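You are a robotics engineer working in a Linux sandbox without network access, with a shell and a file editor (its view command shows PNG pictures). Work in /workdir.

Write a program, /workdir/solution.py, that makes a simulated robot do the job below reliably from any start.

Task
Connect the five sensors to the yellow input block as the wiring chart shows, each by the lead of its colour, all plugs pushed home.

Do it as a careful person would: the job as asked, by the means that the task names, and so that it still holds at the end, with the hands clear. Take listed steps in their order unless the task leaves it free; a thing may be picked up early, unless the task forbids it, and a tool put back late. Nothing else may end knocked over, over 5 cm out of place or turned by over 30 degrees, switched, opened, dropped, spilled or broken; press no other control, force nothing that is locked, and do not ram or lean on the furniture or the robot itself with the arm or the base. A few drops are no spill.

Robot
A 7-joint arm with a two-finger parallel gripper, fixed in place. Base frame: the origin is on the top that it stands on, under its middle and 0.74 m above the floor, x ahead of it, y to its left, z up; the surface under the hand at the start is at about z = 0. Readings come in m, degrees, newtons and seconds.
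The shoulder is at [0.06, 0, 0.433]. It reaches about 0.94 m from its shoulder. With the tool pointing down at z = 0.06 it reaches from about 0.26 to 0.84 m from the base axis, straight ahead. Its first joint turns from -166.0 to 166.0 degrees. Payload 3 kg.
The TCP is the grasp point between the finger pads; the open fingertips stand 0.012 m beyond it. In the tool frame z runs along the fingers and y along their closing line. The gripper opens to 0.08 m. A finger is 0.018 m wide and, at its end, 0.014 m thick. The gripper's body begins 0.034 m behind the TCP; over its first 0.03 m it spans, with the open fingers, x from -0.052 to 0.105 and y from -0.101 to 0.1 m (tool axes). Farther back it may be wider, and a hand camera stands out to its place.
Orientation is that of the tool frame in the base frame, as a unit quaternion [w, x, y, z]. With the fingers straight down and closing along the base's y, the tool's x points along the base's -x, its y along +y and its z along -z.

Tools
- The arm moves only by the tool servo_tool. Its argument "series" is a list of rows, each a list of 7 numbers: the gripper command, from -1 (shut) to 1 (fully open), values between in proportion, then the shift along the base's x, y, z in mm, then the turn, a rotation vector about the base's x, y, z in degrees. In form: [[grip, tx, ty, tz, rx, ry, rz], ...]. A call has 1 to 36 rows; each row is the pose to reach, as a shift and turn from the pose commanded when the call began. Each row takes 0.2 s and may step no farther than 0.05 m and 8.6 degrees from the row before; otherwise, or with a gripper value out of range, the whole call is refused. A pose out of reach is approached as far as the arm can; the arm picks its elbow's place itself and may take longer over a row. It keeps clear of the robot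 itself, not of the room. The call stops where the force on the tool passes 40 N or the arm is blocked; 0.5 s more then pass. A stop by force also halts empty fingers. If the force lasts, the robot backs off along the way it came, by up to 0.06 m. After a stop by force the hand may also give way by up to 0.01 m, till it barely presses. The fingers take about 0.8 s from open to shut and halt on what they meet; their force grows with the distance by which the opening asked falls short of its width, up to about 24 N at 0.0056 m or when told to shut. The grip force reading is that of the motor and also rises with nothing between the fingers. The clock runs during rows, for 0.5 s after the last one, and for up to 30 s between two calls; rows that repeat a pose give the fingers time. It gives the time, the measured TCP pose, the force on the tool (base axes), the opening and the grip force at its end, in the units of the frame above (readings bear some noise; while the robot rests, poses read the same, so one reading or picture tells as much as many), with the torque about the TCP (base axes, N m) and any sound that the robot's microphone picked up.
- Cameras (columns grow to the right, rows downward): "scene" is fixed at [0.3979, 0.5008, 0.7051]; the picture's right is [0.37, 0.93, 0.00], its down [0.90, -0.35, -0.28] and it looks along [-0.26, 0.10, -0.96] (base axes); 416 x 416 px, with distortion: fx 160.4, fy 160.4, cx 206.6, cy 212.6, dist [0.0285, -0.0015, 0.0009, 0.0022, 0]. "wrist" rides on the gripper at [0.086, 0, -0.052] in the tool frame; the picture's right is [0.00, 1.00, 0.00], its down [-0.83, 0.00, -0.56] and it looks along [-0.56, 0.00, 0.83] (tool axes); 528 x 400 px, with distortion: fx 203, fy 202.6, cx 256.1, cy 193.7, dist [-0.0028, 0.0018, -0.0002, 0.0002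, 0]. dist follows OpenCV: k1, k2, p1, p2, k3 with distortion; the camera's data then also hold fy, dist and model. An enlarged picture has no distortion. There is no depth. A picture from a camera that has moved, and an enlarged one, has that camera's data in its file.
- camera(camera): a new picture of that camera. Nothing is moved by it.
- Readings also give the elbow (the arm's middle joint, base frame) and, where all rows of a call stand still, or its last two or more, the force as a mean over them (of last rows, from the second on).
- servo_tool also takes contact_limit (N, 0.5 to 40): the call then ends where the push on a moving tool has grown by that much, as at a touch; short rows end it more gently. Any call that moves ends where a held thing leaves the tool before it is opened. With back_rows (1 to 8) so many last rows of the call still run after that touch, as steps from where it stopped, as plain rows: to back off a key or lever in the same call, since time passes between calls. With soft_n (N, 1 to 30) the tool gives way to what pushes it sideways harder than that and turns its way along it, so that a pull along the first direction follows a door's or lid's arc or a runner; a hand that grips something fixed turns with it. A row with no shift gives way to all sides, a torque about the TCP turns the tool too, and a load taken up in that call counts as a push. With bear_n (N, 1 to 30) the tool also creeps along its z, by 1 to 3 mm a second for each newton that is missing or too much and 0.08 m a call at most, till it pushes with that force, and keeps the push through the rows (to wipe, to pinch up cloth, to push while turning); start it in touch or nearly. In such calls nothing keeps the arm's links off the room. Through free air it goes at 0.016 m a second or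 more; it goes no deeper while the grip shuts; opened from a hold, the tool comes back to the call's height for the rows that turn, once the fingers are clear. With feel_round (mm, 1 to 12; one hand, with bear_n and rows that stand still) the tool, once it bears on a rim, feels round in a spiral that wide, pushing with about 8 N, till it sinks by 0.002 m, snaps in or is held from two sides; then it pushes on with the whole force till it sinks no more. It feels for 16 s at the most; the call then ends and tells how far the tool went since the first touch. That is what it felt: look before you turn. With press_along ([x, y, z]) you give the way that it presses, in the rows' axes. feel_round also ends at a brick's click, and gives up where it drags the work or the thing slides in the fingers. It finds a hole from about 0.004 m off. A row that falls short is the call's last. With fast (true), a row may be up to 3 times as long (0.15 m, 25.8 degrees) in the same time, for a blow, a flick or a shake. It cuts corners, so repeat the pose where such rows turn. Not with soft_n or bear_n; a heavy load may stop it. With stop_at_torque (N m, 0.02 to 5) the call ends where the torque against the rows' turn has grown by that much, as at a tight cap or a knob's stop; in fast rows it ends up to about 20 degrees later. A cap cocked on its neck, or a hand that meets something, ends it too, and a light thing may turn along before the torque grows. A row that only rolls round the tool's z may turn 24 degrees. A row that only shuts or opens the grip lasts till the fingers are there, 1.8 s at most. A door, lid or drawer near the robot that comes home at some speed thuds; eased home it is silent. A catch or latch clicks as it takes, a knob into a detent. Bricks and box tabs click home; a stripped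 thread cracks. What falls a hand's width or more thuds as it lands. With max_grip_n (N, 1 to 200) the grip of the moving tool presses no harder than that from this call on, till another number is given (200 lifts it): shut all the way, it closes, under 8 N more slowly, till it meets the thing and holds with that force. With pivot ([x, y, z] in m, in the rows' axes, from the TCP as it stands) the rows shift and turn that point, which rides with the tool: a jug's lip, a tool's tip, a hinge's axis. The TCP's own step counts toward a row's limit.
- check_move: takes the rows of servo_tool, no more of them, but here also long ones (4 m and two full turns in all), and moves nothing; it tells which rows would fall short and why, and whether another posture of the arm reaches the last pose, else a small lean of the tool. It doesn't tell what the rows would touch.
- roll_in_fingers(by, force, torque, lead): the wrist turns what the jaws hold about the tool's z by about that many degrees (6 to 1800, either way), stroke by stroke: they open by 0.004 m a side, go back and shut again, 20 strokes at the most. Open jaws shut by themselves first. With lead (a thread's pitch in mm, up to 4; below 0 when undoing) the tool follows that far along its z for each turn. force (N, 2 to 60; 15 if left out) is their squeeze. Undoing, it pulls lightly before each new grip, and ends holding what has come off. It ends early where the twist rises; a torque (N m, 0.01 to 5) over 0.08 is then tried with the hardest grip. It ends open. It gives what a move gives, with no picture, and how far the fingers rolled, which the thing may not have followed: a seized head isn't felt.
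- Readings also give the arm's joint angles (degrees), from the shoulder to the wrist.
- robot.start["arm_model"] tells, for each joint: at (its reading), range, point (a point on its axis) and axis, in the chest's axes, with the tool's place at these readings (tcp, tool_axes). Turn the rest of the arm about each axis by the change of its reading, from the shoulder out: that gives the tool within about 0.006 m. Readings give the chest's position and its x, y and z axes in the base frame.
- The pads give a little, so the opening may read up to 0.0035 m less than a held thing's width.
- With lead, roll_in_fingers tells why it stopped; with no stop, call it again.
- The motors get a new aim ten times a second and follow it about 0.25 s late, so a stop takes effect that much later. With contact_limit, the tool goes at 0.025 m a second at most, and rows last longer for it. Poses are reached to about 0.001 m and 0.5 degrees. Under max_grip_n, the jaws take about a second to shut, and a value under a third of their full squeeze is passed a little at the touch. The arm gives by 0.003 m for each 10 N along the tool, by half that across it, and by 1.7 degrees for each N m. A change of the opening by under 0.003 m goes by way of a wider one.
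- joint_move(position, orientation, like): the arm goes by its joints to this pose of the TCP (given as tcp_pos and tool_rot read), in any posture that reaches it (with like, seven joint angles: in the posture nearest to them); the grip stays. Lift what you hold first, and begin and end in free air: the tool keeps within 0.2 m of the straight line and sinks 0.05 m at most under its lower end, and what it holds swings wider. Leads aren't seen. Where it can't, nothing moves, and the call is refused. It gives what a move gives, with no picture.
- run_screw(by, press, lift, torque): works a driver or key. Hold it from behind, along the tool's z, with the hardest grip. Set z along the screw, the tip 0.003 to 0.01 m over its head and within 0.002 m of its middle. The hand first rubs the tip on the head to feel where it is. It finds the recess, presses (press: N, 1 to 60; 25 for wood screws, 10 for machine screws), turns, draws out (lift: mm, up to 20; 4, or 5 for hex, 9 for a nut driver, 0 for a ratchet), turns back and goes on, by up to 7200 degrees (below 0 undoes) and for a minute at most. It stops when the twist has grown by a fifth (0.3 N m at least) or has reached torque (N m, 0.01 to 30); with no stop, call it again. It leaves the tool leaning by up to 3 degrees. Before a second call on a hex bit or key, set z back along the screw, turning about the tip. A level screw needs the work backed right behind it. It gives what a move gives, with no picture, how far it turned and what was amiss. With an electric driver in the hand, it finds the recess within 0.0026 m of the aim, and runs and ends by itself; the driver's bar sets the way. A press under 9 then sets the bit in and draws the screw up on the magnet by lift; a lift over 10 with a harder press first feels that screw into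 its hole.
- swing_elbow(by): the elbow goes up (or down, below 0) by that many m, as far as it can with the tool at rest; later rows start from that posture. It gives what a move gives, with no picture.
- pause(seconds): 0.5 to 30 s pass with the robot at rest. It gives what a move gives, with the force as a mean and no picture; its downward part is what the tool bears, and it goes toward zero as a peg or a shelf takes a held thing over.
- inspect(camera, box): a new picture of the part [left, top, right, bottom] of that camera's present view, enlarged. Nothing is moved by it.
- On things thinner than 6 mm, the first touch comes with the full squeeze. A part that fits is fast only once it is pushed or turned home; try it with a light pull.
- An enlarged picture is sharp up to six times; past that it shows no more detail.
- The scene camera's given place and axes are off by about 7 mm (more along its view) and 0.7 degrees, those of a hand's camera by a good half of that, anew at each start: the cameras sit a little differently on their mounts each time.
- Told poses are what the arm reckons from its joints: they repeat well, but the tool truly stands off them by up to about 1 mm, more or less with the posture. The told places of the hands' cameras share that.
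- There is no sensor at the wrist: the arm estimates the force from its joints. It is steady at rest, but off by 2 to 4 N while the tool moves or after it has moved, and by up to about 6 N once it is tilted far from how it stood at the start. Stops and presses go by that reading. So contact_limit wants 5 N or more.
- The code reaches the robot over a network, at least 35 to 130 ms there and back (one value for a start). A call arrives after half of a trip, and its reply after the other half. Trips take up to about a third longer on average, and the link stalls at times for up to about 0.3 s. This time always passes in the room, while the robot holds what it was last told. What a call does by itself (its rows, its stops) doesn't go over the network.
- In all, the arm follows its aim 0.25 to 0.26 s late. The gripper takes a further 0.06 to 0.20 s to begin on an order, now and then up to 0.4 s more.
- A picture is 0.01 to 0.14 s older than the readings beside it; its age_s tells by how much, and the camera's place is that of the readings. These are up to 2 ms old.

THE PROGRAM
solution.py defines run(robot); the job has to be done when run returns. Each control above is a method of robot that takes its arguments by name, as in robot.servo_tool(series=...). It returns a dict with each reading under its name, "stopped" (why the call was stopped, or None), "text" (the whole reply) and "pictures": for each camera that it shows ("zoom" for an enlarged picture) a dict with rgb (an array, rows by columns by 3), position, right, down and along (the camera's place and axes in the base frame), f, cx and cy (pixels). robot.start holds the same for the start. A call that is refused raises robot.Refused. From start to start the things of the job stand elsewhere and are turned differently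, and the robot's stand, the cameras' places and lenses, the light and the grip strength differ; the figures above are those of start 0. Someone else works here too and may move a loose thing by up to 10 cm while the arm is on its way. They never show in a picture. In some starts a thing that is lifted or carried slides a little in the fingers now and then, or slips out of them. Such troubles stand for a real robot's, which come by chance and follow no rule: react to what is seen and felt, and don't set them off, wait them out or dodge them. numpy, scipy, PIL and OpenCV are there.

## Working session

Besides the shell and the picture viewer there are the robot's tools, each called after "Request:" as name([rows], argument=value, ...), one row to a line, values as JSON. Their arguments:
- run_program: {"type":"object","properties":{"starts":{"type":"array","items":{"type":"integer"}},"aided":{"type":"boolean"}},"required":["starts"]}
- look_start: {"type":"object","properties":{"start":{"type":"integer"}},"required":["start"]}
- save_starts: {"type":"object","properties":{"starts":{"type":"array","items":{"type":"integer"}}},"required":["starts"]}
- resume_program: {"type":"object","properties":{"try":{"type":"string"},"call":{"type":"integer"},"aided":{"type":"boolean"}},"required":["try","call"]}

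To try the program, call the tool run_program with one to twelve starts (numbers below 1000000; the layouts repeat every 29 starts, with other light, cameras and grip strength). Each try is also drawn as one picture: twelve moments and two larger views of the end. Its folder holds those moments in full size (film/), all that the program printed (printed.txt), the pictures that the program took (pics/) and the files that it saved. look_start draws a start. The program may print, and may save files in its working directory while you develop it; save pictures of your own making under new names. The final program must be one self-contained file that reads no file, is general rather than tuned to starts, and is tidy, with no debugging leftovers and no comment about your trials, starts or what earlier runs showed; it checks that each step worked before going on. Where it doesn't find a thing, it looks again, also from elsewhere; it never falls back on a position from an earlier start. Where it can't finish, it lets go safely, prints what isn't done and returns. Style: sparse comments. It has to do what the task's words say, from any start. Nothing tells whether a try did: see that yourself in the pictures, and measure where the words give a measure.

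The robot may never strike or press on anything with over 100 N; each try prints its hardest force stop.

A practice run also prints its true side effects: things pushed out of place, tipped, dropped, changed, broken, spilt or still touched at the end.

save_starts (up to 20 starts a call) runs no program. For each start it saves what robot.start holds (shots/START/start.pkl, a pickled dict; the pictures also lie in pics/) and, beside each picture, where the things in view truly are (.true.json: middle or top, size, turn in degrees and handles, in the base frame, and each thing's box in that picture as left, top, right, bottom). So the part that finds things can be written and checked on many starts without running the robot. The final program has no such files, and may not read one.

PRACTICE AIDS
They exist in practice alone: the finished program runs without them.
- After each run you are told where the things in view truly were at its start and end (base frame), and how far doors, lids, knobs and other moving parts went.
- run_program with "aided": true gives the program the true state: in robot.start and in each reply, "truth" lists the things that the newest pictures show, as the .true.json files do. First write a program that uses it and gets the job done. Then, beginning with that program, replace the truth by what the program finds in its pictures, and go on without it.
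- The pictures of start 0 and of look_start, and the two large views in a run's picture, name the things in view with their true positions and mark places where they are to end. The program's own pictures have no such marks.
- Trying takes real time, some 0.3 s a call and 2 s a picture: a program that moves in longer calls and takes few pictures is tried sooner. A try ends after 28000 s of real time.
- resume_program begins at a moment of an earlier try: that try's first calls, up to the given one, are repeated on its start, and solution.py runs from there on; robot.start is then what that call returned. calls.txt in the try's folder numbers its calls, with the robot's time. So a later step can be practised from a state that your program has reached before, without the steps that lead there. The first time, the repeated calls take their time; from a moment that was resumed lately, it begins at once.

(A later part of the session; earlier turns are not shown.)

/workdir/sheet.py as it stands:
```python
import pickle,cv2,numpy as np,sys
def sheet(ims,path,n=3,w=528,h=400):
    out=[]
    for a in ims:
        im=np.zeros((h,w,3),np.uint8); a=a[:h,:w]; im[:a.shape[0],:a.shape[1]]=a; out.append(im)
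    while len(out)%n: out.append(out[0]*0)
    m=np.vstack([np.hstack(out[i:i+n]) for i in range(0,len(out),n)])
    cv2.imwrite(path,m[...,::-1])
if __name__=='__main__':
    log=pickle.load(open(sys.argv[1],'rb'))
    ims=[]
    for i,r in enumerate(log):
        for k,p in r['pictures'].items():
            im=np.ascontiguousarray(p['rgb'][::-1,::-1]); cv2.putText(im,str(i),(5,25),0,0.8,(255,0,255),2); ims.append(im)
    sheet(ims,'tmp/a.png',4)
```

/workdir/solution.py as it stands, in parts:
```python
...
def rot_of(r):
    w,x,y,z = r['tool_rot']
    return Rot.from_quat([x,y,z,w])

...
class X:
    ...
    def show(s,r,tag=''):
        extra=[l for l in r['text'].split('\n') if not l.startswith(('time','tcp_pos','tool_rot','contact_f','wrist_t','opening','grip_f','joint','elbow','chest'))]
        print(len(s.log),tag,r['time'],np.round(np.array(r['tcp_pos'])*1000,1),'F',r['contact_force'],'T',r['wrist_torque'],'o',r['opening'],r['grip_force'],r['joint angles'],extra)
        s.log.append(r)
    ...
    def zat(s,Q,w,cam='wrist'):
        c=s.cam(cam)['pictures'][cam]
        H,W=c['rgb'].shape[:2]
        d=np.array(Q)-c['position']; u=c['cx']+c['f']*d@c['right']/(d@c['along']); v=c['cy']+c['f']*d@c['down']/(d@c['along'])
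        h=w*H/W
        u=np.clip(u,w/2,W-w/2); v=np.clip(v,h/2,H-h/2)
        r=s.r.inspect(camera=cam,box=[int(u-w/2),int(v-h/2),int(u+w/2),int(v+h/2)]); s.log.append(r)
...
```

```bash
cd /workdir; cat > explib.py <<'EOF'
import numpy as np, pickle, time
from scipy.spatial.transform import Rotation as Rot

def rot_of(r):
    w,x,y,z = r['tool_rot']
    return Rot.from_quat([x,y,z,w])
def pose(yaw,tilt=0,roll=0):
    return Rot.from_euler('z', yaw, degrees=True)*Rot.from_euler('x', roll, degrees=True)*Rot.from_euler('y', -tilt, degrees=True)*Rot.from_quat([0,1,0,0])
def G(w): return w/0.04-1
class X:
    def __init__(s,robot):
        s.r=robot; s.p=np.array(robot.start['tcp_pos']); s.R=rot_of(robot.start); s.g=1; s.log=[]
    def show(s,r,tag='',v=False):
        extra=[l[:110] for l in r['text'].split('\n') if not l.startswith(('time','tcp_pos','tool_rot','contact_f','wrist_t','opening','grip_f','joint','elbow','chest','mean f','stops so'))]
        if extra or v: print(len(s.log),tag,r['time'],np.round(np.array(r['tcp_pos'])*1000,1),'F',r['contact_force'],'o',r['opening'],extra)
        s.log.append(r)
    def go(s,p=None,R=None,g=None,step=0.04,hold=0,v=False,**kw):
        p=s.p if p is None else np.array(p,float); R=s.R if R is None else R
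        if g is not None: s.g=g
        d=np.array(p)-s.p; rv=(R*s.R.inv()).as_rotvec(degrees=True)
        n=int(max(1,np.ceil(np.linalg.norm(d)/step),np.ceil(np.linalg.norm(rv)/8)))
        rows=[[s.g,*(d*1000*k/n),*(rv*k/n)] for k in range(1,n+1)]
        rows+=[rows[-1]]*hold
        rows=[[float(v) for v in r] for r in rows]
        r=s.r.servo_tool(series=rows,**kw)
        s.p=np.array(p); s.R=R
        if r['stopped'] or 'bear_n' in kw or 'out of reach' in r['text']: s.p=np.array(r['tcp_pos']); s.R=rot_of(r)
        s.show(r,'go',v)
        return r
    def cam(s,c='wrist'):
        r=s.r.camera(camera=c); s.log.append(r); return r
    def zat(s,Q,w,cam='wrist'):
        c=s.r.camera(camera=cam)['pictures'][cam]
        H,W=c['rgb'].shape[:2]
        d=np.array(Q)-c['position']; u=c['cx']+c['f']*d@c['right']/(d@c['along']); v=c['cy']+c['f']*d@c['down']/(d@c['along'])
        h=w*H/W
        u=np.clip(u,w/2,W-w/2); v=np.clip(v,h/2,H-h/2)
        r=s.r.inspect(camera=cam,box=[int(u-w/2),int(v-h/2),int(u+w/2),int(v+h/2)]); s.log.append(r)
    def save(s): pickle.dump(s.log,open('log.pkl','wb'))
    def look(s):
        s.go([0.46,-0.06,0.30],pose(90))
        r=s.cam(); return r['truth']
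    def plugs(s,T,c):
        out=[]
        for t in T:
            if t['name']==c+' plug' and t['centre'][2]<0.04:
                p=np.array(t['centre']); a=np.radians(t['yaw']+90); d=np.array([np.cos(a),np.sin(a),0])
                if d[1]<0: d=-d
                out.append((p,np.degrees(np.arctan2(d[1],d[0]))))
        out=sorted(out,key=lambda o:o[0][0])
        print(c,[(np.round(p*1000).tolist(),round(y-90)) for p,y in out])
        return out
    def pick(s,p,yaw,tilt=12):
        s.go([p[0],p[1],0.09],pose(yaw,tilt),g=G(0.028))
        s.go([p[0],p[1],0.035])
        s.go([p[0],p[1],p[2]+0.009],step=0.01)
        r=s.go(g=-1)
        if abs(r['opening']-0.0105)>0.0002: print('opening',r['opening'])
    def put(s,p,yaw,tilt=12,lift=0.02):
        s.go(s.p+[0,0,lift],step=0.02)
        s.go([p[0],p[1],s.p[2]],pose(yaw,tilt),step=0.02)
        s.go([p[0],p[1],0.0155],step=0.01)
        s.go(g=G(0.024))
        s.go(s.p+[0,0,0.06])
    def insert(s,sx,tilt=12,roll=0,face=0.199):
        R=pose(90,tilt,roll); off=Rot.from_euler('y',roll,degrees=True).apply([0,0,0.009])
        s.go([s.p[0],min(s.p[1],face-0.07),0.075],step=0.02)
        s.go(np.array([sx,face-0.07,0.068])+off,R,step=0.02)
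        s.go(np.array([sx,face-0.032,0.045])+off,step=0.015)
        r=s.go(np.array([sx,face-0.010,0.045])+off,step=0.003)
        s.go(g=G(0.022))
        s.go(s.p+off*7+[0,-0.005,0])
SOCK={'red':(0.2445,0.5405),'yellow':(0.2895,0.5755),'blue':(0.3345,0.6455),'white':(0.3795,0.5055),'orange':(0.4245,0.6105)}
EOF
cat > top.py <<'EOF'
import pickle,cv2,numpy as np,sys
from sheet import sheet
def top(p,x0=0.15,x1=0.80,y0=-0.22,y1=0.25,res=0.00125,z=0.004):
    X,Y=np.meshgrid(np.arange(x0,x1,res),np.arange(y1,y0,-res))
    D=np.stack([X,Y,X*0+z],-1)-p['position']
    w=D@p['along']; u=p['cx']+p['f']*(D@p['right'])/w; v=p['cy']+p['f']*(D@p['down'])/w
    return cv2.remap(p['rgb'],u.astype('f4'),v.astype('f4'),cv2.INTER_LINEAR)
if __name__=='__main__':
    log=pickle.load(open(sys.argv[1],'rb'))
    ims=[]
    for i,r in enumerate(log):
        for k,p in r['pictures'].items():
            im=top(p) if k=='wrist' else p['rgb'].copy(); cv2.putText(im,str(i),(5,25),0,0.8,(255,0,255),2); ims.append(im)
    sheet(ims,'tmp/a.png',4,520,376)
EOF
cat explib.py - > solution.py <<'EOF'
def run(robot):
    x=X(robot)
    x.go([0.45,0.05,0.36],pose(30))
    T=x.look()
    P=x.plugs(T,'white')
    x.pick(*P[0]); x.put([0.44,0.02],90)
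    P=x.plugs(x.look(),'white')
    x.pick(*P[1]); x.put([0.485,0.02],90)
    P=x.plugs(x.look(),'red')
    # cable grasp
    x.pick(np.array([0.575,0.02,0.0045]),92,0); 
    x.go(x.p+[0,0,0.005]); x.go(x.p+[0,-0.07,0],step=0.02); x.go(g=G(0.02)); x.go(x.p+[0,0,0.06])
    P=x.plugs(x.look(),'red')
    P=x.plugs(x.look(),'white')
    x.pick(*P[0]); x.put([0.44,-0.05],90)
    P=x.plugs(x.look(),'white')
    x.pick(*P[1]); x.put([0.485,-0.05],90)
    P=x.plugs(x.look(),'white')
    robot.pause(seconds=10)
    P=x.plugs(x.look(),'white')
    x.zat([0.46,-0.1,0],120,'scene')
    x.save()
EOF
```

```text
(no output)
```

Request:
run_program(starts=[5], aided=true)

```text
start 5: the program ran to its end; ended at 87 s after 64 calls; force stops 0; side effects: none; picture: runs/011_start5/film.png
truly, at the start (base frame, m): red lead middle [0.562, -0.023, 0.002]; red plug middle [0.53, 0.088, 0.006], turned 7.0 degrees; red plug middle [0.572, 0.093, 0.006], turned 2.0 degrees; yellow lead middle [0.246, -0.081, 0.002]; yellow plug middle [0.271, 0.031, 0.006], turned -23.0 degrees; yellow plug middle [0.31, 0.015, 0.006], turned -23.0 degrees; blue lead middle [0.64, 0.023, 0.002]; blue plug middle [0.664, 0.137, 0.006], turned -24.0 degrees; blue plug middle [0.702, 0.12, 0.006], turned -24.0 degrees; white lead middle [0.448, 0.012, 0.002]; white plug middle [0.443, 0.128, 0.006], turned -8.0 degrees; white plug middle [0.485, 0.122, 0.006], turned -8.0 degrees; orange lead middle [0.393, -0.054, 0.002]; orange plug middle [0.354, 0.055, 0.006], turned 9.0 degrees; orange plug middle [0.395, 0.061, 0.006], turned 9.0 degrees; wiring chart middle [0.45, 0.332, 0.145], turned 0.0 degrees
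truly, at the end (base frame, m): red lead middle [0.532, -0.063, 0.002]; red plug middle [0.532, 0.064, 0.006], turned -6.0 degrees; red plug middle [0.579, 0.03, 0.006], turned -3.0 degrees; yellow lead middle [0.246, -0.081, 0.002]; yellow plug middle [0.271, 0.031, 0.006], turned -23.0 degrees; yellow plug middle [0.31, 0.015, 0.006], turned -23.0 degrees; blue lead middle [0.64, 0.023, 0.002]; blue plug middle [0.664, 0.137, 0.006], turned -24.0 degrees; blue plug middle [0.702, 0.12, 0.006], turned -24.0 degrees; white lead middle [0.431, -0.113, -0.006]; white plug middle [0.426, 0.025, 0.006], turned 3.0 degrees; white plug middle [0.497, -0.045, 0.006], turned -8.0 degrees; orange lead middle [0.379, -0.057, 0.002]; orange plug middle [0.354, 0.056, 0.006], turned 6.0 degrees; orange plug middle [0.398, 0.059, 0.006], turned 2.0 degrees; wiring chart middle [0.45, 0.332, 0.145], turned 0.0 degrees
white [([443.0, 128.0, 6.0], -8), ([485.0, 122.0, 6.0], -8)]
white [([416.0, 47.0, 6.0], 22), ([484.0, 107.0, 6.0], 10)]
red [([530.0, 88.0, 6.0], 8), ([572.0, 93.0, 6.0], 2)]
opening 0.0028
red [([530.0, 65.0, 6.0], -7), ([578.0, 30.0, 6.0], -3)]
white [([417.0, 43.0, 6.0], 12), ([486.0, 23.0, 6.0], 3)]
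opening 0.0084
41 go 52.6 [416.7  43.   28.2] F [-0.9, 0.2, -0.7] o 0.0 ['stopped in row 2: the held thing left the tool; the commanded pose is now the measured one']
white [([417.0, 43.0, 6.0], 2), ([486.0, 23.0, 6.0], 3)]
white [([426.0, 25.0, 6.0], 3), ([497.0, -45.0, 6.0], -8)]
white [([426.0, 25.0, 6.0], 3), ([497.0, -45.0, 6.0], -8)]
```

```bash
cd /workdir; python3 top.py runs/011_start5/log.pkl
```

```text
(no output)
```

View /workdir/tmp/a.png

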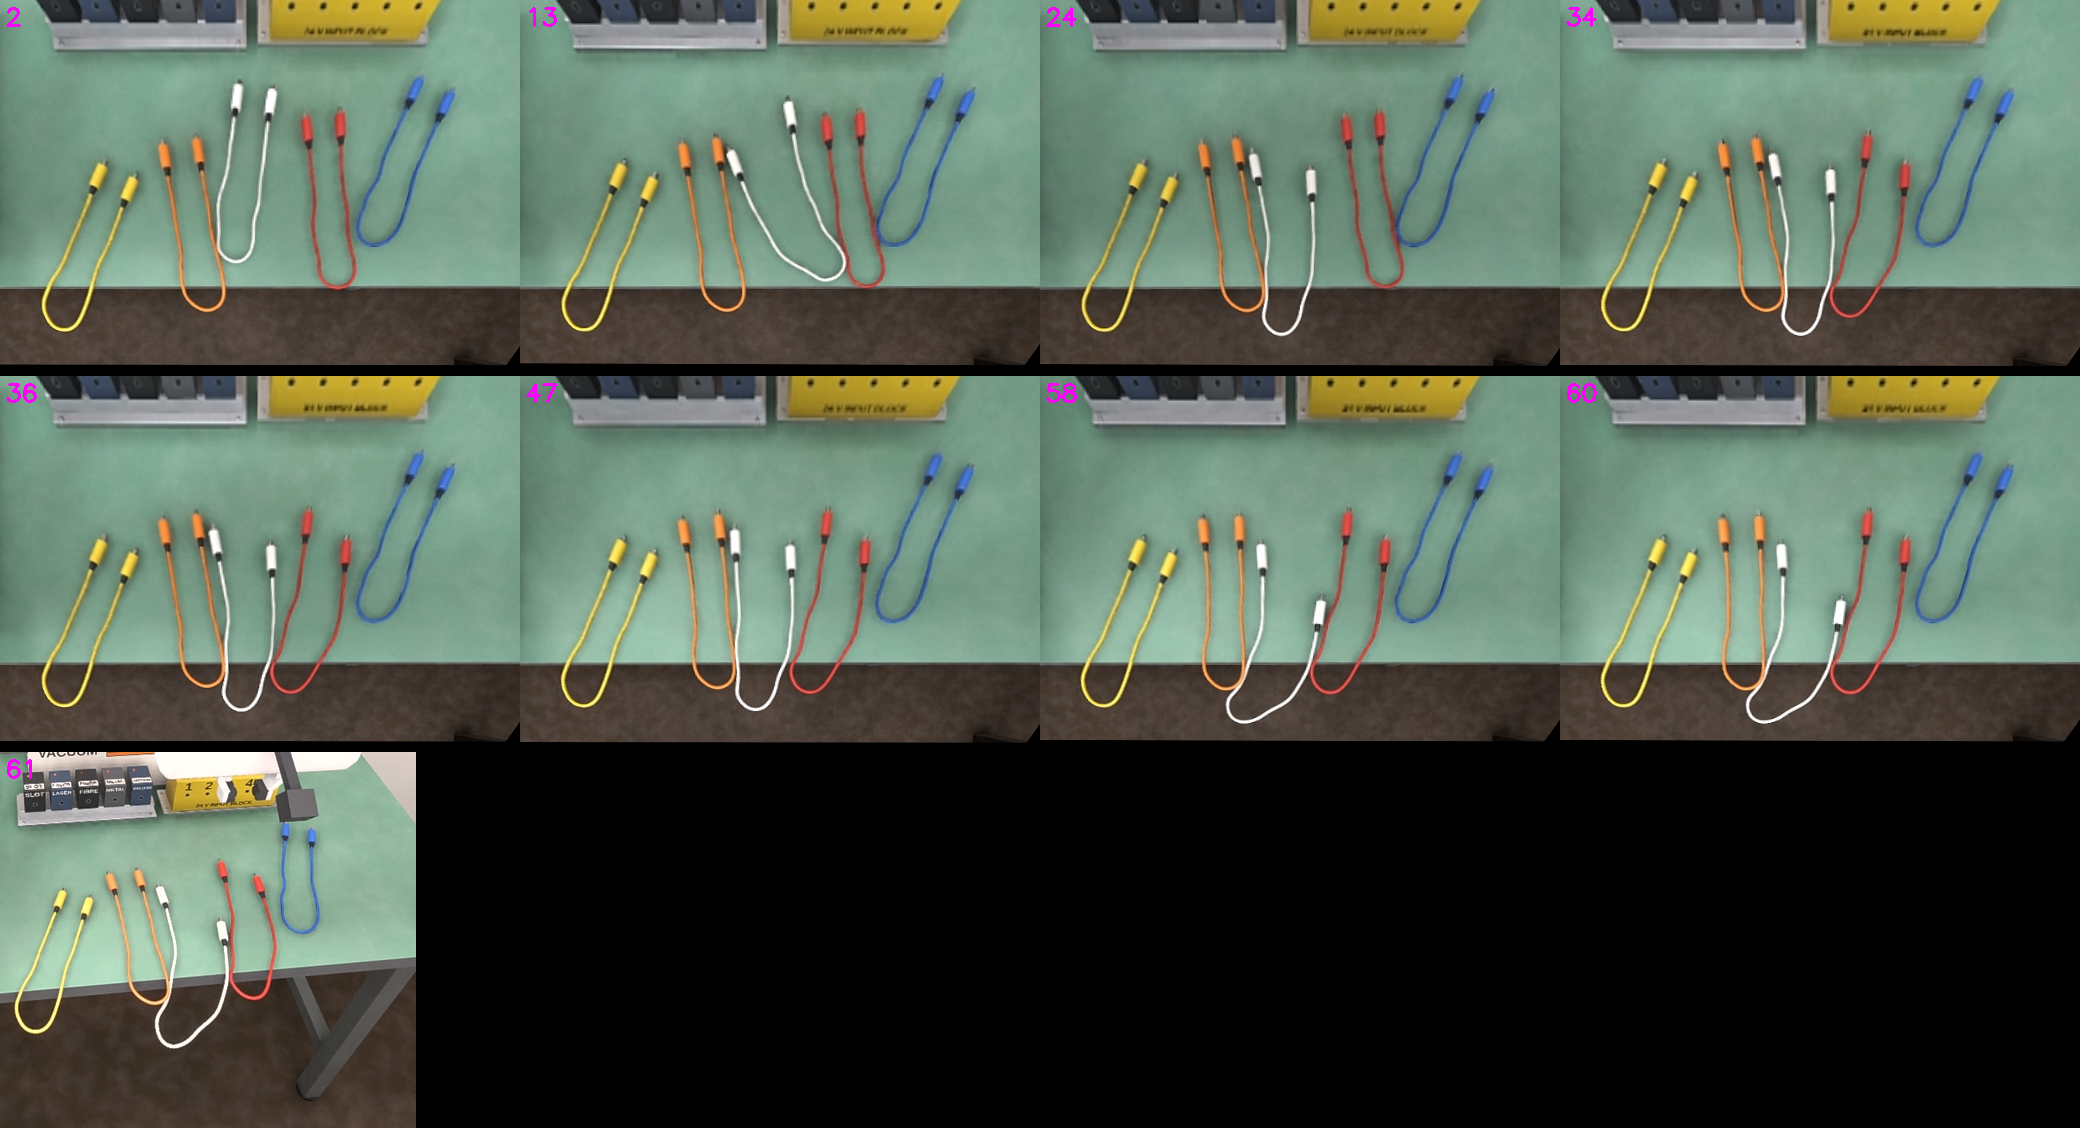

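```bash
cd /workdir; cat explib.py - > solution.py <<'EOF'
def run(robot):
    x=X(robot)
    x.go([0.45,0.05,0.36],pose(30))
    def drag(p,yaw,v):
        x.pick(np.array([p[0],p[1],0.004]),yaw,0)
        x.go(x.p+[0,0,0.005]); x.go(x.p+[v[0],v[1],0],step=0.02); x.go(g=G(0.02)); x.go(x.p+[0,0,0.06])
    def arc(sx,h,roll=0):
        x.go([x.p[0],min(x.p[1],0.11),h],step=0.02)
        x.go([0.5*(sx+x.p[0]),0.11,h],pose(90,12),step=0.02)
        x.go([sx,0.12,0.10],pose(90,12,roll),step=0.02)
        x.insert(sx,12,roll)
    drag((0.3775,-0.081),95,(-0.02,-0.06))
    drag((0.546,-0.069),93,(0.02,-0.08))
    drag((0.659,-0.019),70,(0.02,-0.09))
    P=x.plugs(x.look(),'white')
    x.pick(*P[0]); x.insert(SOCK['white'][0])
    P=x.plugs(x.look(),'white')
    x.pick(*P[0]); x.insert(SOCK['white'][1])
    for c,first in (('red',0),('orange',1),('yellow',1),('blue',0)):
        P=x.plugs(x.look(),c)
        x.pick(*P[-first]); arc(SOCK[c][first],0.16,12 if SOCK[c][first]<0.26 else 0)
        P=x.plugs(x.look(),c)
        p,yaw=P[0]
        if first==1 and yaw<60: yaw+=180
        if first==0 and yaw>120: yaw-=180
        x.pick(p,yaw); arc(SOCK[c][1-first],0.10)
    x.look()
    x.save()
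EOF
```

```text
(no output)
```

Request:
run_program(starts=[5], aided=true)

```text
start 5: the program ran to its end; ended at 242 s after 171 calls; force stops 0; side effects: none; picture: runs/012_start5/film.png
truly, at the start (base frame, m): red lead middle [0.562, -0.023, 0.002]; red plug middle [0.53, 0.088, 0.006], turned 7.0 degrees; red plug middle [0.572, 0.093, 0.006], turned 2.0 degrees; yellow lead middle [0.246, -0.081, 0.002]; yellow plug middle [0.271, 0.031, 0.006], turned -23.0 degrees; yellow plug middle [0.31, 0.015, 0.006], turned -23.0 degrees; blue lead middle [0.64, 0.023, 0.002]; blue plug middle [0.664, 0.137, 0.006], turned -24.0 degrees; blue plug middle [0.702, 0.12, 0.006], turned -24.0 degrees; white lead middle [0.448, 0.012, 0.002]; white plug middle [0.443, 0.128, 0.006], turned -8.0 degrees; white plug middle [0.485, 0.122, 0.006], turned -8.0 degrees; orange lead middle [0.393, -0.054, 0.002]; orange plug middle [0.354, 0.055, 0.006], turned 9.0 degrees; orange plug middle [0.395, 0.061, 0.006], turned 9.0 degrees; wiring chart middle [0.45, 0.332, 0.145], turned 0.0 degrees
truly, at the end (base frame, m): red lead middle [0.58, -0.1, 0.0]; red plug middle [0.55, 0.009, 0.006], turned 6.0 degrees; red plug middle [0.568, 0.014, 0.006], turned 14.0 degrees; yellow lead middle [0.433, 0.102, 0.032]; yellow plug middle [0.29, 0.184, 0.045], turned 0.0 degrees; yellow plug middle [0.575, 0.185, 0.044], turned 0.0 degrees; blue lead middle [0.49, 0.113, 0.036]; blue plug middle [0.336, 0.186, 0.045], turned 2.0 degrees; blue plug middle [0.645, 0.185, 0.045], turned 0.0 degrees; white lead middle [0.442, 0.077, 0.023]; white plug middle [0.38, 0.186, 0.045], turned 0.0 degrees; white plug middle [0.505, 0.186, 0.045], turned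 0.0 degrees; orange lead middle [0.479, 0.071, 0.013]; orange plug middle [0.425, 0.185, 0.045], turned 0.0 degrees; orange plug middle [0.589, 0.159, 0.006], turned -43.0 degrees; wiring chart middle [0.45, 0.332, 0.145], turned 0.0 degrees
opening 0.0024
opening 0.0024
opening 0.0024
white [([443.0, 128.0, 6.0], -8), ([485.0, 122.0, 6.0], -8)]
34 go 45.4 [380.2 186.4  54. ] F [-0.1, -9.3, -1.0] o 0.0105 ['heard: snap']
white [([487.0, 125.0, 6.0], -25)]
opening 0.0109
46 go 61.9 [505.3 185.7  53.5] F [-1.4, -8.9, -2.1] o 0.0109 ['heard: snap']
red [([552.0, 8.0, 6.0], 7), ([576.0, 18.0, 6.0], 7)]
opening 0.0
red [([552.0, 9.0, 6.0], 7), ([572.0, 16.0, 6.0], 11)]
opening 0.0
orange [([350.0, -4.0, 6.0], -2), ([395.0, 15.0, 6.0], 0)]
opening 0.0101
orange [([347.0, 17.0, 6.0], 76), ([602.0, 171.0, 6.0], -28)]
106 go 145.3 [425.4 185.7  54.3] F [1.8, -8.1, 0.9] o 0.0105 ['heard: snap']
yellow [([271.0, 31.0, 6.0], -23), ([310.0, 15.0, 6.0], -23)]
opening 0.0109
121 go 169.6 [575.2 184.7  53.7] F [-0.3, -8.8, -0.9] o 0.0105 ['heard: snap']
yellow [([305.0, 46.0, 6.0], 71)]
opening 0.0109
136 go 190.8 [289.9 186.   54.3] F [4.5, -9.1, 0.2] o 0.0109 ['heard: snap']
blue [([652.0, 58.0, 6.0], -5), ([704.0, 33.0, 6.0], -6)]
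opening 0.0109
151 go 214.1 [335.3 186.   53.9] F [2.0, -9.4, -0.7] o 0.0109 ['heard: snap']
blue [([607.0, 43.0, 6.0], -87)]
opening 0.0109
166 go 236.9 [645.3 184.6  54.1] F [-2.0, -8.7, 0.3] o 0.0109 ['heard: snap']
```

```bash
cd /workdir; python3 top.py runs/012_start5/log.pkl
```

```text
(no output)
```

View /workdir/tmp/a.png

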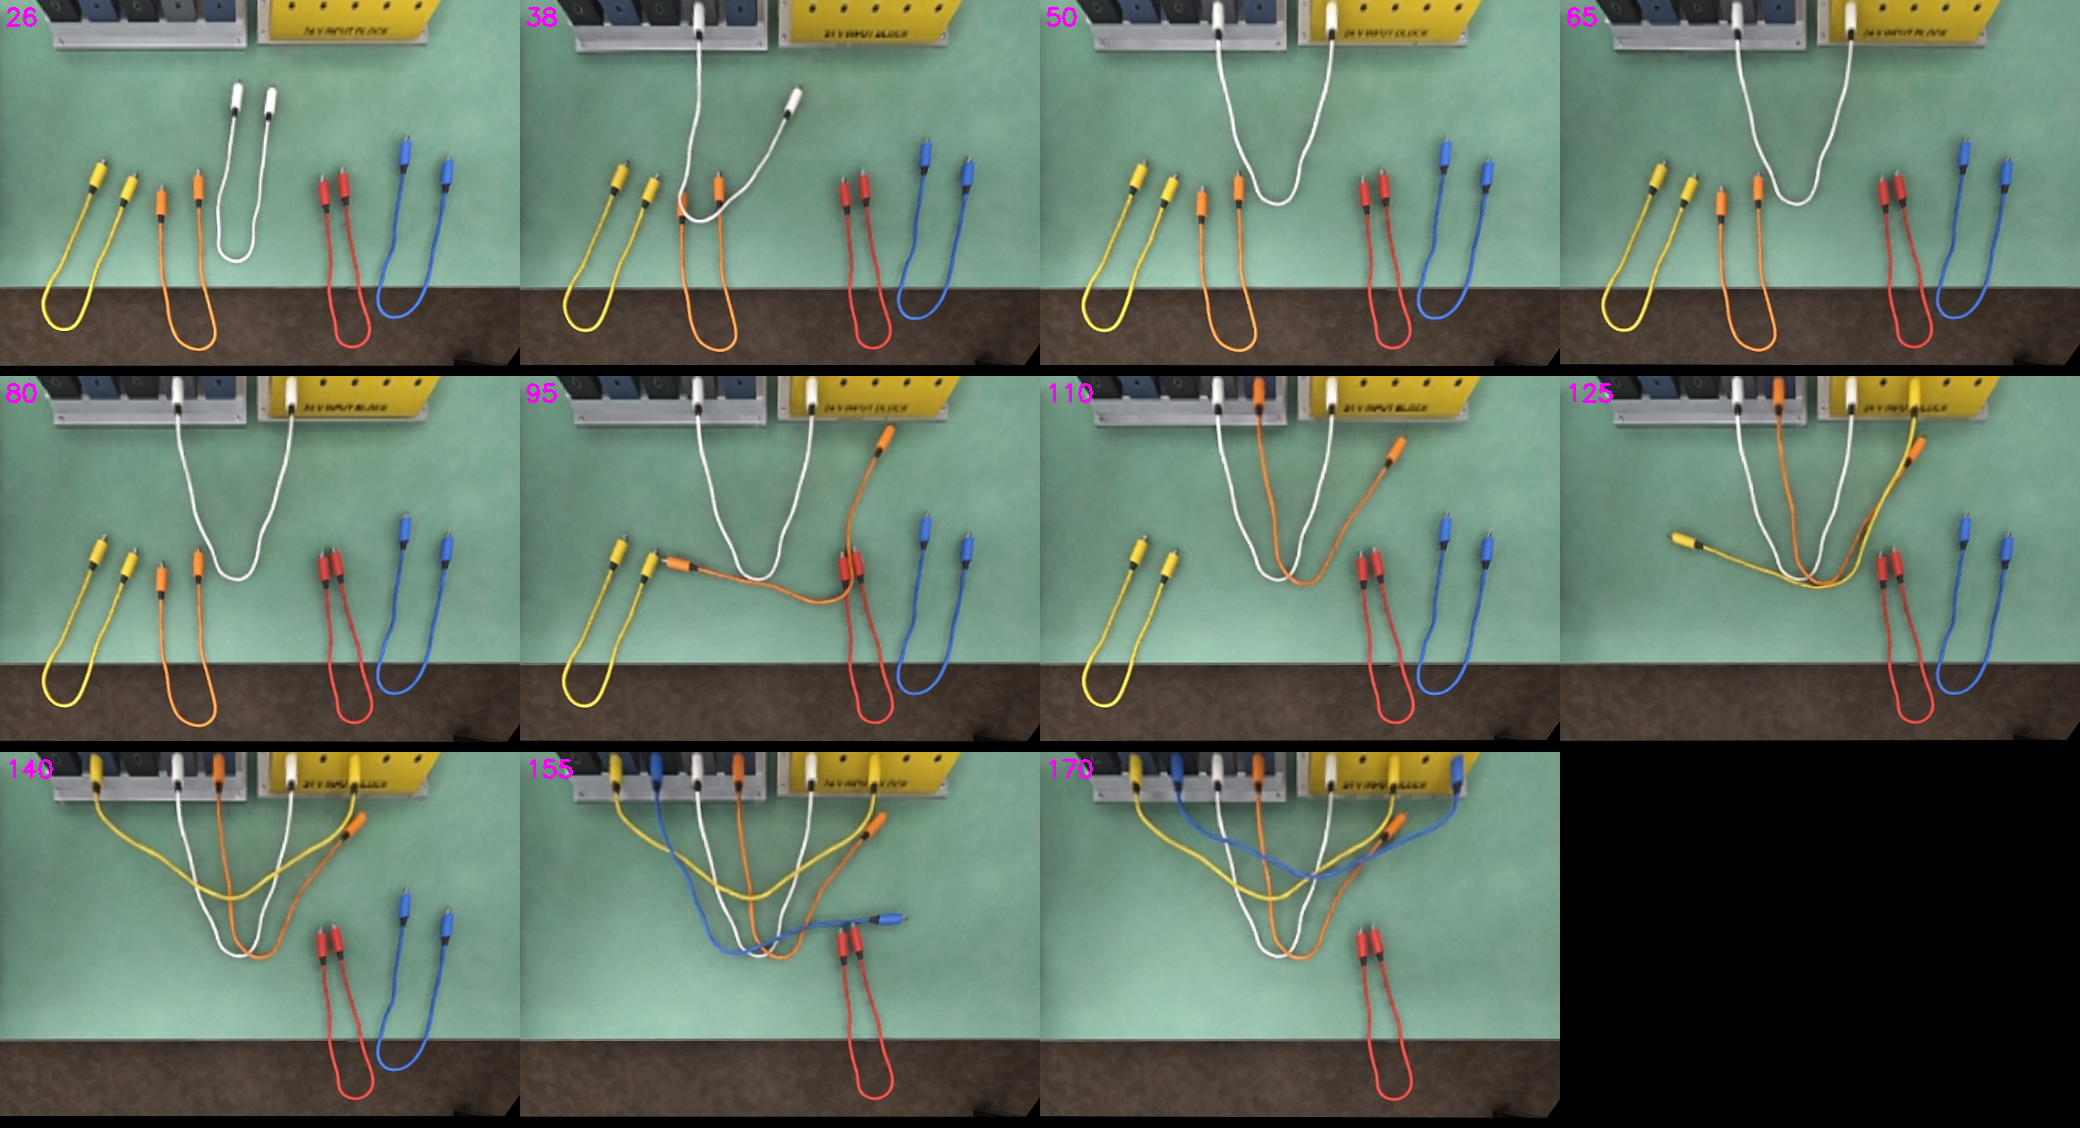

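```bash
cd /workdir; python3 - <<'EOF'
import pickle,numpy as np
log=pickle.load(open('runs/012_start5/log.pkl','rb'))
for i in list(range(51,56))+list(range(81,94)):
    r=log[i]
    if 'tcp_pos' in r: print(i,np.round(np.array(r['tcp_pos'])*1000,1),r['contact_force'],r['opening'],r['joint angles'])
for i in (80,95):
    print([ (t['centre'],t['yaw'],t['tilt']) for t in log[i]['truth'] if t['name']=='orange plug'])
print([ (r['joint angles']) for r in log[100:170:6] if 'tcp_pos' in r])
EOF
```

```text
51 [551.9   8.1  90. ] [-0.6, 0.3, -0.6] 0.0276 [12.3, 33.9, -9.6, 130.1, 46.3, 24.2, -136.5]
52 [551.9   8.   35. ] [-1.6, 0.8, 0.0] 0.0276 [9.2, 42.8, -5.6, 125.2, 52.1, 20.2, -142.3]
53 [555.5   7.4  24.6] [-3.4, 0.6, 23.1] 0.0276 [7.4, 44.6, -3.6, 124.0, 53.8, 17.6, -144.4]
54 [555.4   6.4  25.3] [-1.3, -0.2, 28.5] 0.0 [8.4, 44.6, -4.7, 123.8, 52.6, 18.7, -142.7]
55 [551.9   7.9 159.8] [-0.1, 0.4, -2.5] 0.0 [17.5, 23.1, -16.2, 134.5, 38.5, 29.9, -129.1]
81 [394.5  15.6  90. ] [-0.2, 0.1, 1.2] 0.028 [5.4, 24.2, 4.3, 152.3, 81.0, 10.2, -161.5]
82 [394.6  14.9  34.9] [-0.1, 0.8, -0.4] 0.028 [3.1, 36.5, 6.0, 143.2, 97.7, 8.5, -179.9]
83 [395.   15.3  17.1] [-2.0, 1.4, 9.3] 0.0276 [4.1, 40.1, 4.8, 140.2, 103.2, 9.0, -185.5]
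84 [396.6  15.3  17.3] [1.0, 0.9, 7.4] 0.0101 [4.4, 40.2, 4.6, 139.9, 104.1, 9.1, -186.5]
85 [393.9  15.2 160.4] [-0.5, -0.8, -1.8] 0.0101 [10.0, 6.9, -3.0, 162.2, 53.6, 15.3, -135.5]
86 [502.5 110.2 159.9] [-0.3, -0.7, 0.2] 0.0101 [18.2, 18.0, -2.6, 143.8, 40.7, 19.1, -113.0]
87 [609.8 120.   99.4] [-0.2, 0.4, 0.8] 0.0105 [17.1, 37.7, -4.3, 120.2, 37.9, 23.6, -111.4]
88 [610.6 120.   75.3] [-0.5, 1.1, 0.9] 0.0105 [15.8, 41.3, -2.6, 118.4, 38.8, 21.6, -112.7]
89 [610.5 128.9  77.6] [-1.0, -0.5, -1.4] 0.0105 [16.6, 41.2, -2.7, 118.3, 38.5, 21.7, -111.5]
90 [610.6 166.6  54.2] [-0.3, 0.3, 0.0] 0.0105 [19.0, 45.4, -1.1, 114.9, 38.6, 19.6, -108.4]
91 [610.9 176.9  54.3] [-4.9, -24.3, 2.5] 0.0105 [22.1, 45.8, -3.2, 114.1, 39.2, 20.5, -106.7]
92 [610.8 176.6  54.4] [-0.3, 0.0, 0.0] 0.0217 [22.0, 45.7, -3.0, 114.2, 39.0, 20.4, -106.6]
93 [609.6 184.1 116.9] [-0.5, 1.6, 0.1] 0.0217 [23.8, 36.7, -5.0, 118.6, 35.9, 24.8, -102.7]
[([0.35, -0.004, 0.006], -2.0, 90), ([0.395, 0.015, 0.006], 0.0, 90)]
[([0.347, 0.017, 0.006], 76.0, 90), ([0.602, 0.171, 0.006], -28.0, 90)]
[[5.9, 18.2, 1.2, 163.5, 23.7, 10.4, -182.6], [8.2, 38.3, 23.9, 140.0, 71.1, -4.4, -134.3], [32.7, 36.3, -17.5, 153.9, 130.6, 25.4, -180.0], [27.1, 39.6, -11.6, 123.2, 54.8, 23.3, -123.4], [30.9, -15.7, -41.4, 153.8, -16.2, 39.0, -86.9], [9.0, 17.2, 9.0, 168.0, 44.4, 6.5, -187.7], [43.7, 32.0, 1.3, 147.1, 135.2, 10.5, -180.2], [-4.6, 50.5, 9.1, 109.9, 15.2, 19.4, -98.1], [-23.1, 38.9, 42.5, 164.1, 38.6, -21.8, -114.9], [-28.9, -12.8, 21.4, 154.0, 7.5, 38.1, -104.0], [4.9, 36.0, -0.3, 130.9, 0.6, 1.2, 0.9], [-13.5, 55.1, 27.3, 107.4, -27.9, 22.5, -61.1]]
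```

```bash
cd /workdir && ls && cat explib.py && cat sheet.py && cat top.py && ls runs
```

```text
explib.py
pics
runs
sheet.py
shots
solution.py
start0
tmp
top.py
tri.py
import numpy as np, pickle, time
from scipy.spatial.transform import Rotation as Rot

def rot_of(r):
    w,x,y,z = r['tool_rot']
    return Rot.from_quat([x,y,z,w])
def pose(yaw,tilt=0,roll=0):
    return Rot.from_euler('z', yaw, degrees=True)*Rot.from_euler('x', roll, degrees=True)*Rot.from_euler('y', -tilt, degrees=True)*Rot.from_quat([0,1,0,0])
def G(w): return w/0.04-1
class X:
    def __init__(s,robot):
        s.r=robot; s.p=np.array(robot.start['tcp_pos']); s.R=rot_of(robot.start); s.g=1; s.log=[]
    def show(s,r,tag='',v=False):
        extra=[l[:110] for l in r['text'].split('\n') if not l.startswith(('time','tcp_pos','tool_rot','contact_f','wrist_t','opening','grip_f','joint','elbow','chest','mean f','stops so'))]
        if extra or v: print(len(s.log),tag,r['time'],np.round(np.array(r['tcp_pos'])*1000,1),'F',r['contact_force'],'o',r['opening'],extra)
        s.log.append(r)
    def go(s,p=None,R=None,g=None,step=0.04,hold=0,v=False,**kw):
        p=s.p if p is None else np.array(p,float); R=s.R if R is None else R
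        if g is not None: s.g=g
        d=np.array(p)-s.p; rv=(R*s.R.inv()).as_rotvec(degrees=True)
        n=int(max(1,np.ceil(np.linalg.norm(d)/step),np.ceil(np.linalg.norm(rv)/8)))
        rows=[[s.g,*(d*1000*k/n),*(rv*k/n)] for k in range(1,n+1)]
        rows+=[rows[-1]]*hold
        rows=[[float(v) for v in r] for r in rows]
        r=s.r.servo_tool(series=rows,**kw)
        s.p=np.array(p); s.R=R
        if r['stopped'] or 'bear_n' in kw or 'out of reach' in r['text']: s.p=np.array(r['tcp_pos']); s.R=rot_of(r)
        s.show(r,'go',v)
        return r
    def cam(s,c='wrist'):
        r=s.r.camera(camera=c); s.log.append(r); return r
    def zat(s,Q,w,cam='wrist'):
        c=s.r.camera(camera=cam)['pictures'][cam]
        H,W=c['rgb'].shape[:2]
        d=np.array(Q)-c['position']; u=c['cx']+c['f']*d@c['right']/(d@c['along']); v=c['cy']+c['f']*d@c['down']/(d@c['along'])
        h=w*H/W
        u=np.clip(u,w/2,W-w/2); v=np.clip(v,h/2,H-h/2)
        r=s.r.inspect(camera=cam,box=[int(u-w/2),int(v-h/2),int(u+w/2),int(v+h/2)]); s.log.append(r)
    def save(s): pickle.dump(s.log,open('log.pkl','wb'))
    def look(s):
        s.go([0.46,-0.06,0.30],pose(90))
        r=s.cam(); return r['truth']
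    def plugs(s,T,c):
        out=[]
        for t in T:
            if t['name']==c+' plug' and t['centre'][2]<0.04:
                p=np.array(t['centre']); a=np.radians(t['yaw']+90); d=np.array([np.cos(a),np.sin(a),0])
                if d[1]<0: d=-d
                out.append((p,np.degrees(np.arctan2(d[1],d[0]))))
        out=sorted(out,key=lambda o:o[0][0])
        print(c,[(np.round(p*1000).tolist(),round(y-90)) for p,y in out])
        return out
    def pick(s,p,yaw,tilt=12):
        s.go([p[0],p[1],0.09],pose(yaw,tilt),g=G(0.028))
        s.go([p[0],p[1],0.035])
        s.go([p[0],p[1],p[2]+0.009],step=0.01)
        r=s.go(g=-1)
        if abs(r['opening']-0.0105)>0.0002: print('opening',r['opening'])
    def put(s,p,yaw,tilt=12,lift=0.02):
        s.go(s.p+[0,0,lift],step=0.02)
        s.go([p[0],p[1],s.p[2]],pose(yaw,tilt),step=0.02)
        s.go([p[0],p[1],0.0155],step=0.01)
        s.go(g=G(0.024))
        s.go(s.p+[0,0,0.06])
    def insert(s,sx,tilt=12,roll=0,face=0.199):
        R=pose(90,tilt,roll); off=Rot.from_euler('y',roll,degrees=True).apply([0,0,0.009])
        s.go([s.p[0],min(s.p[1],face-0.07),0.075],step=0.02)
        s.go(np.array([sx,face-0.07,0.068])+off,R,step=0.02)
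        s.go(np.array([sx,face-0.032,0.045])+off,step=0.015)
        r=s.go(np.array([sx,face-0.010,0.045])+off,step=0.003)
        s.go(g=G(0.022))
        s.go(s.p+off*7+[0,-0.005,0])
SOCK={'red':(0.2445,0.5405),'yellow':(0.2895,0.5755),'blue':(0.3345,0.6455),'white':(0.3795,0.5055),'orange':(0.4245,0.6105)}
import pickle,cv2,numpy as np,sys
def sheet(ims,path,n=3,w=528,h=400):
    out=[]
    for a in ims:
        im=np.zeros((h,w,3),np.uint8); a=a[:h,:w]; im[:a.shape[0],:a.shape[1]]=a; out.append(im)
    while len(out)%n: out.append(out[0]*0)
    m=np.vstack([np.hstack(out[i:i+n]) for i in range(0,len(out),n)])
    cv2.imwrite(path,m[...,::-1])
if __name__=='__main__':
    log=pickle.load(open(sys.argv[1],'rb'))
    ims=[]
    for i,r in enumerate(log):
        for k,p in r['pictures'].items():
            im=np.ascontiguousarray(p['rgb'][::-1,::-1]); cv2.putText(im,str(i),(5,25),0,0.8,(255,0,255),2); ims.append(im)
    sheet(ims,'tmp/a.png',4)
import pickle,cv2,numpy as np,sys
from sheet import sheet
def top(p,x0=0.15,x1=0.80,y0=-0.22,y1=0.25,res=0.00125,z=0.004):
    X,Y=np.meshgrid(np.arange(x0,x1,res),np.arange(y1,y0,-res))
    D=np.stack([X,Y,X*0+z],-1)-p['position']
    w=D@p['along']; u=p['cx']+p['f']*(D@p['right'])/w; v=p['cy']+p['f']*(D@p['down'])/w
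    return cv2.remap(p['rgb'],u.astype('f4'),v.astype('f4'),cv2.INTER_LINEAR)
if __name__=='__main__':
    log=pickle.load(open(sys.argv[1],'rb'))
    ims=[]
    for i,r in enumerate(log):
        for k,p in r['pictures'].items():
            im=top(p) if k=='wrist' else p['rgb'].copy(); cv2.putText(im,str(i),(5,25),0,0.8,(255,0,255),2); ims.append(im)
    sheet(ims,'tmp/a.png',4,520,376)
002_start1
004_start5
005_start5
006_start5
007_start5
008_start5
009_start5
010_start5
011_start5
012_start5
```

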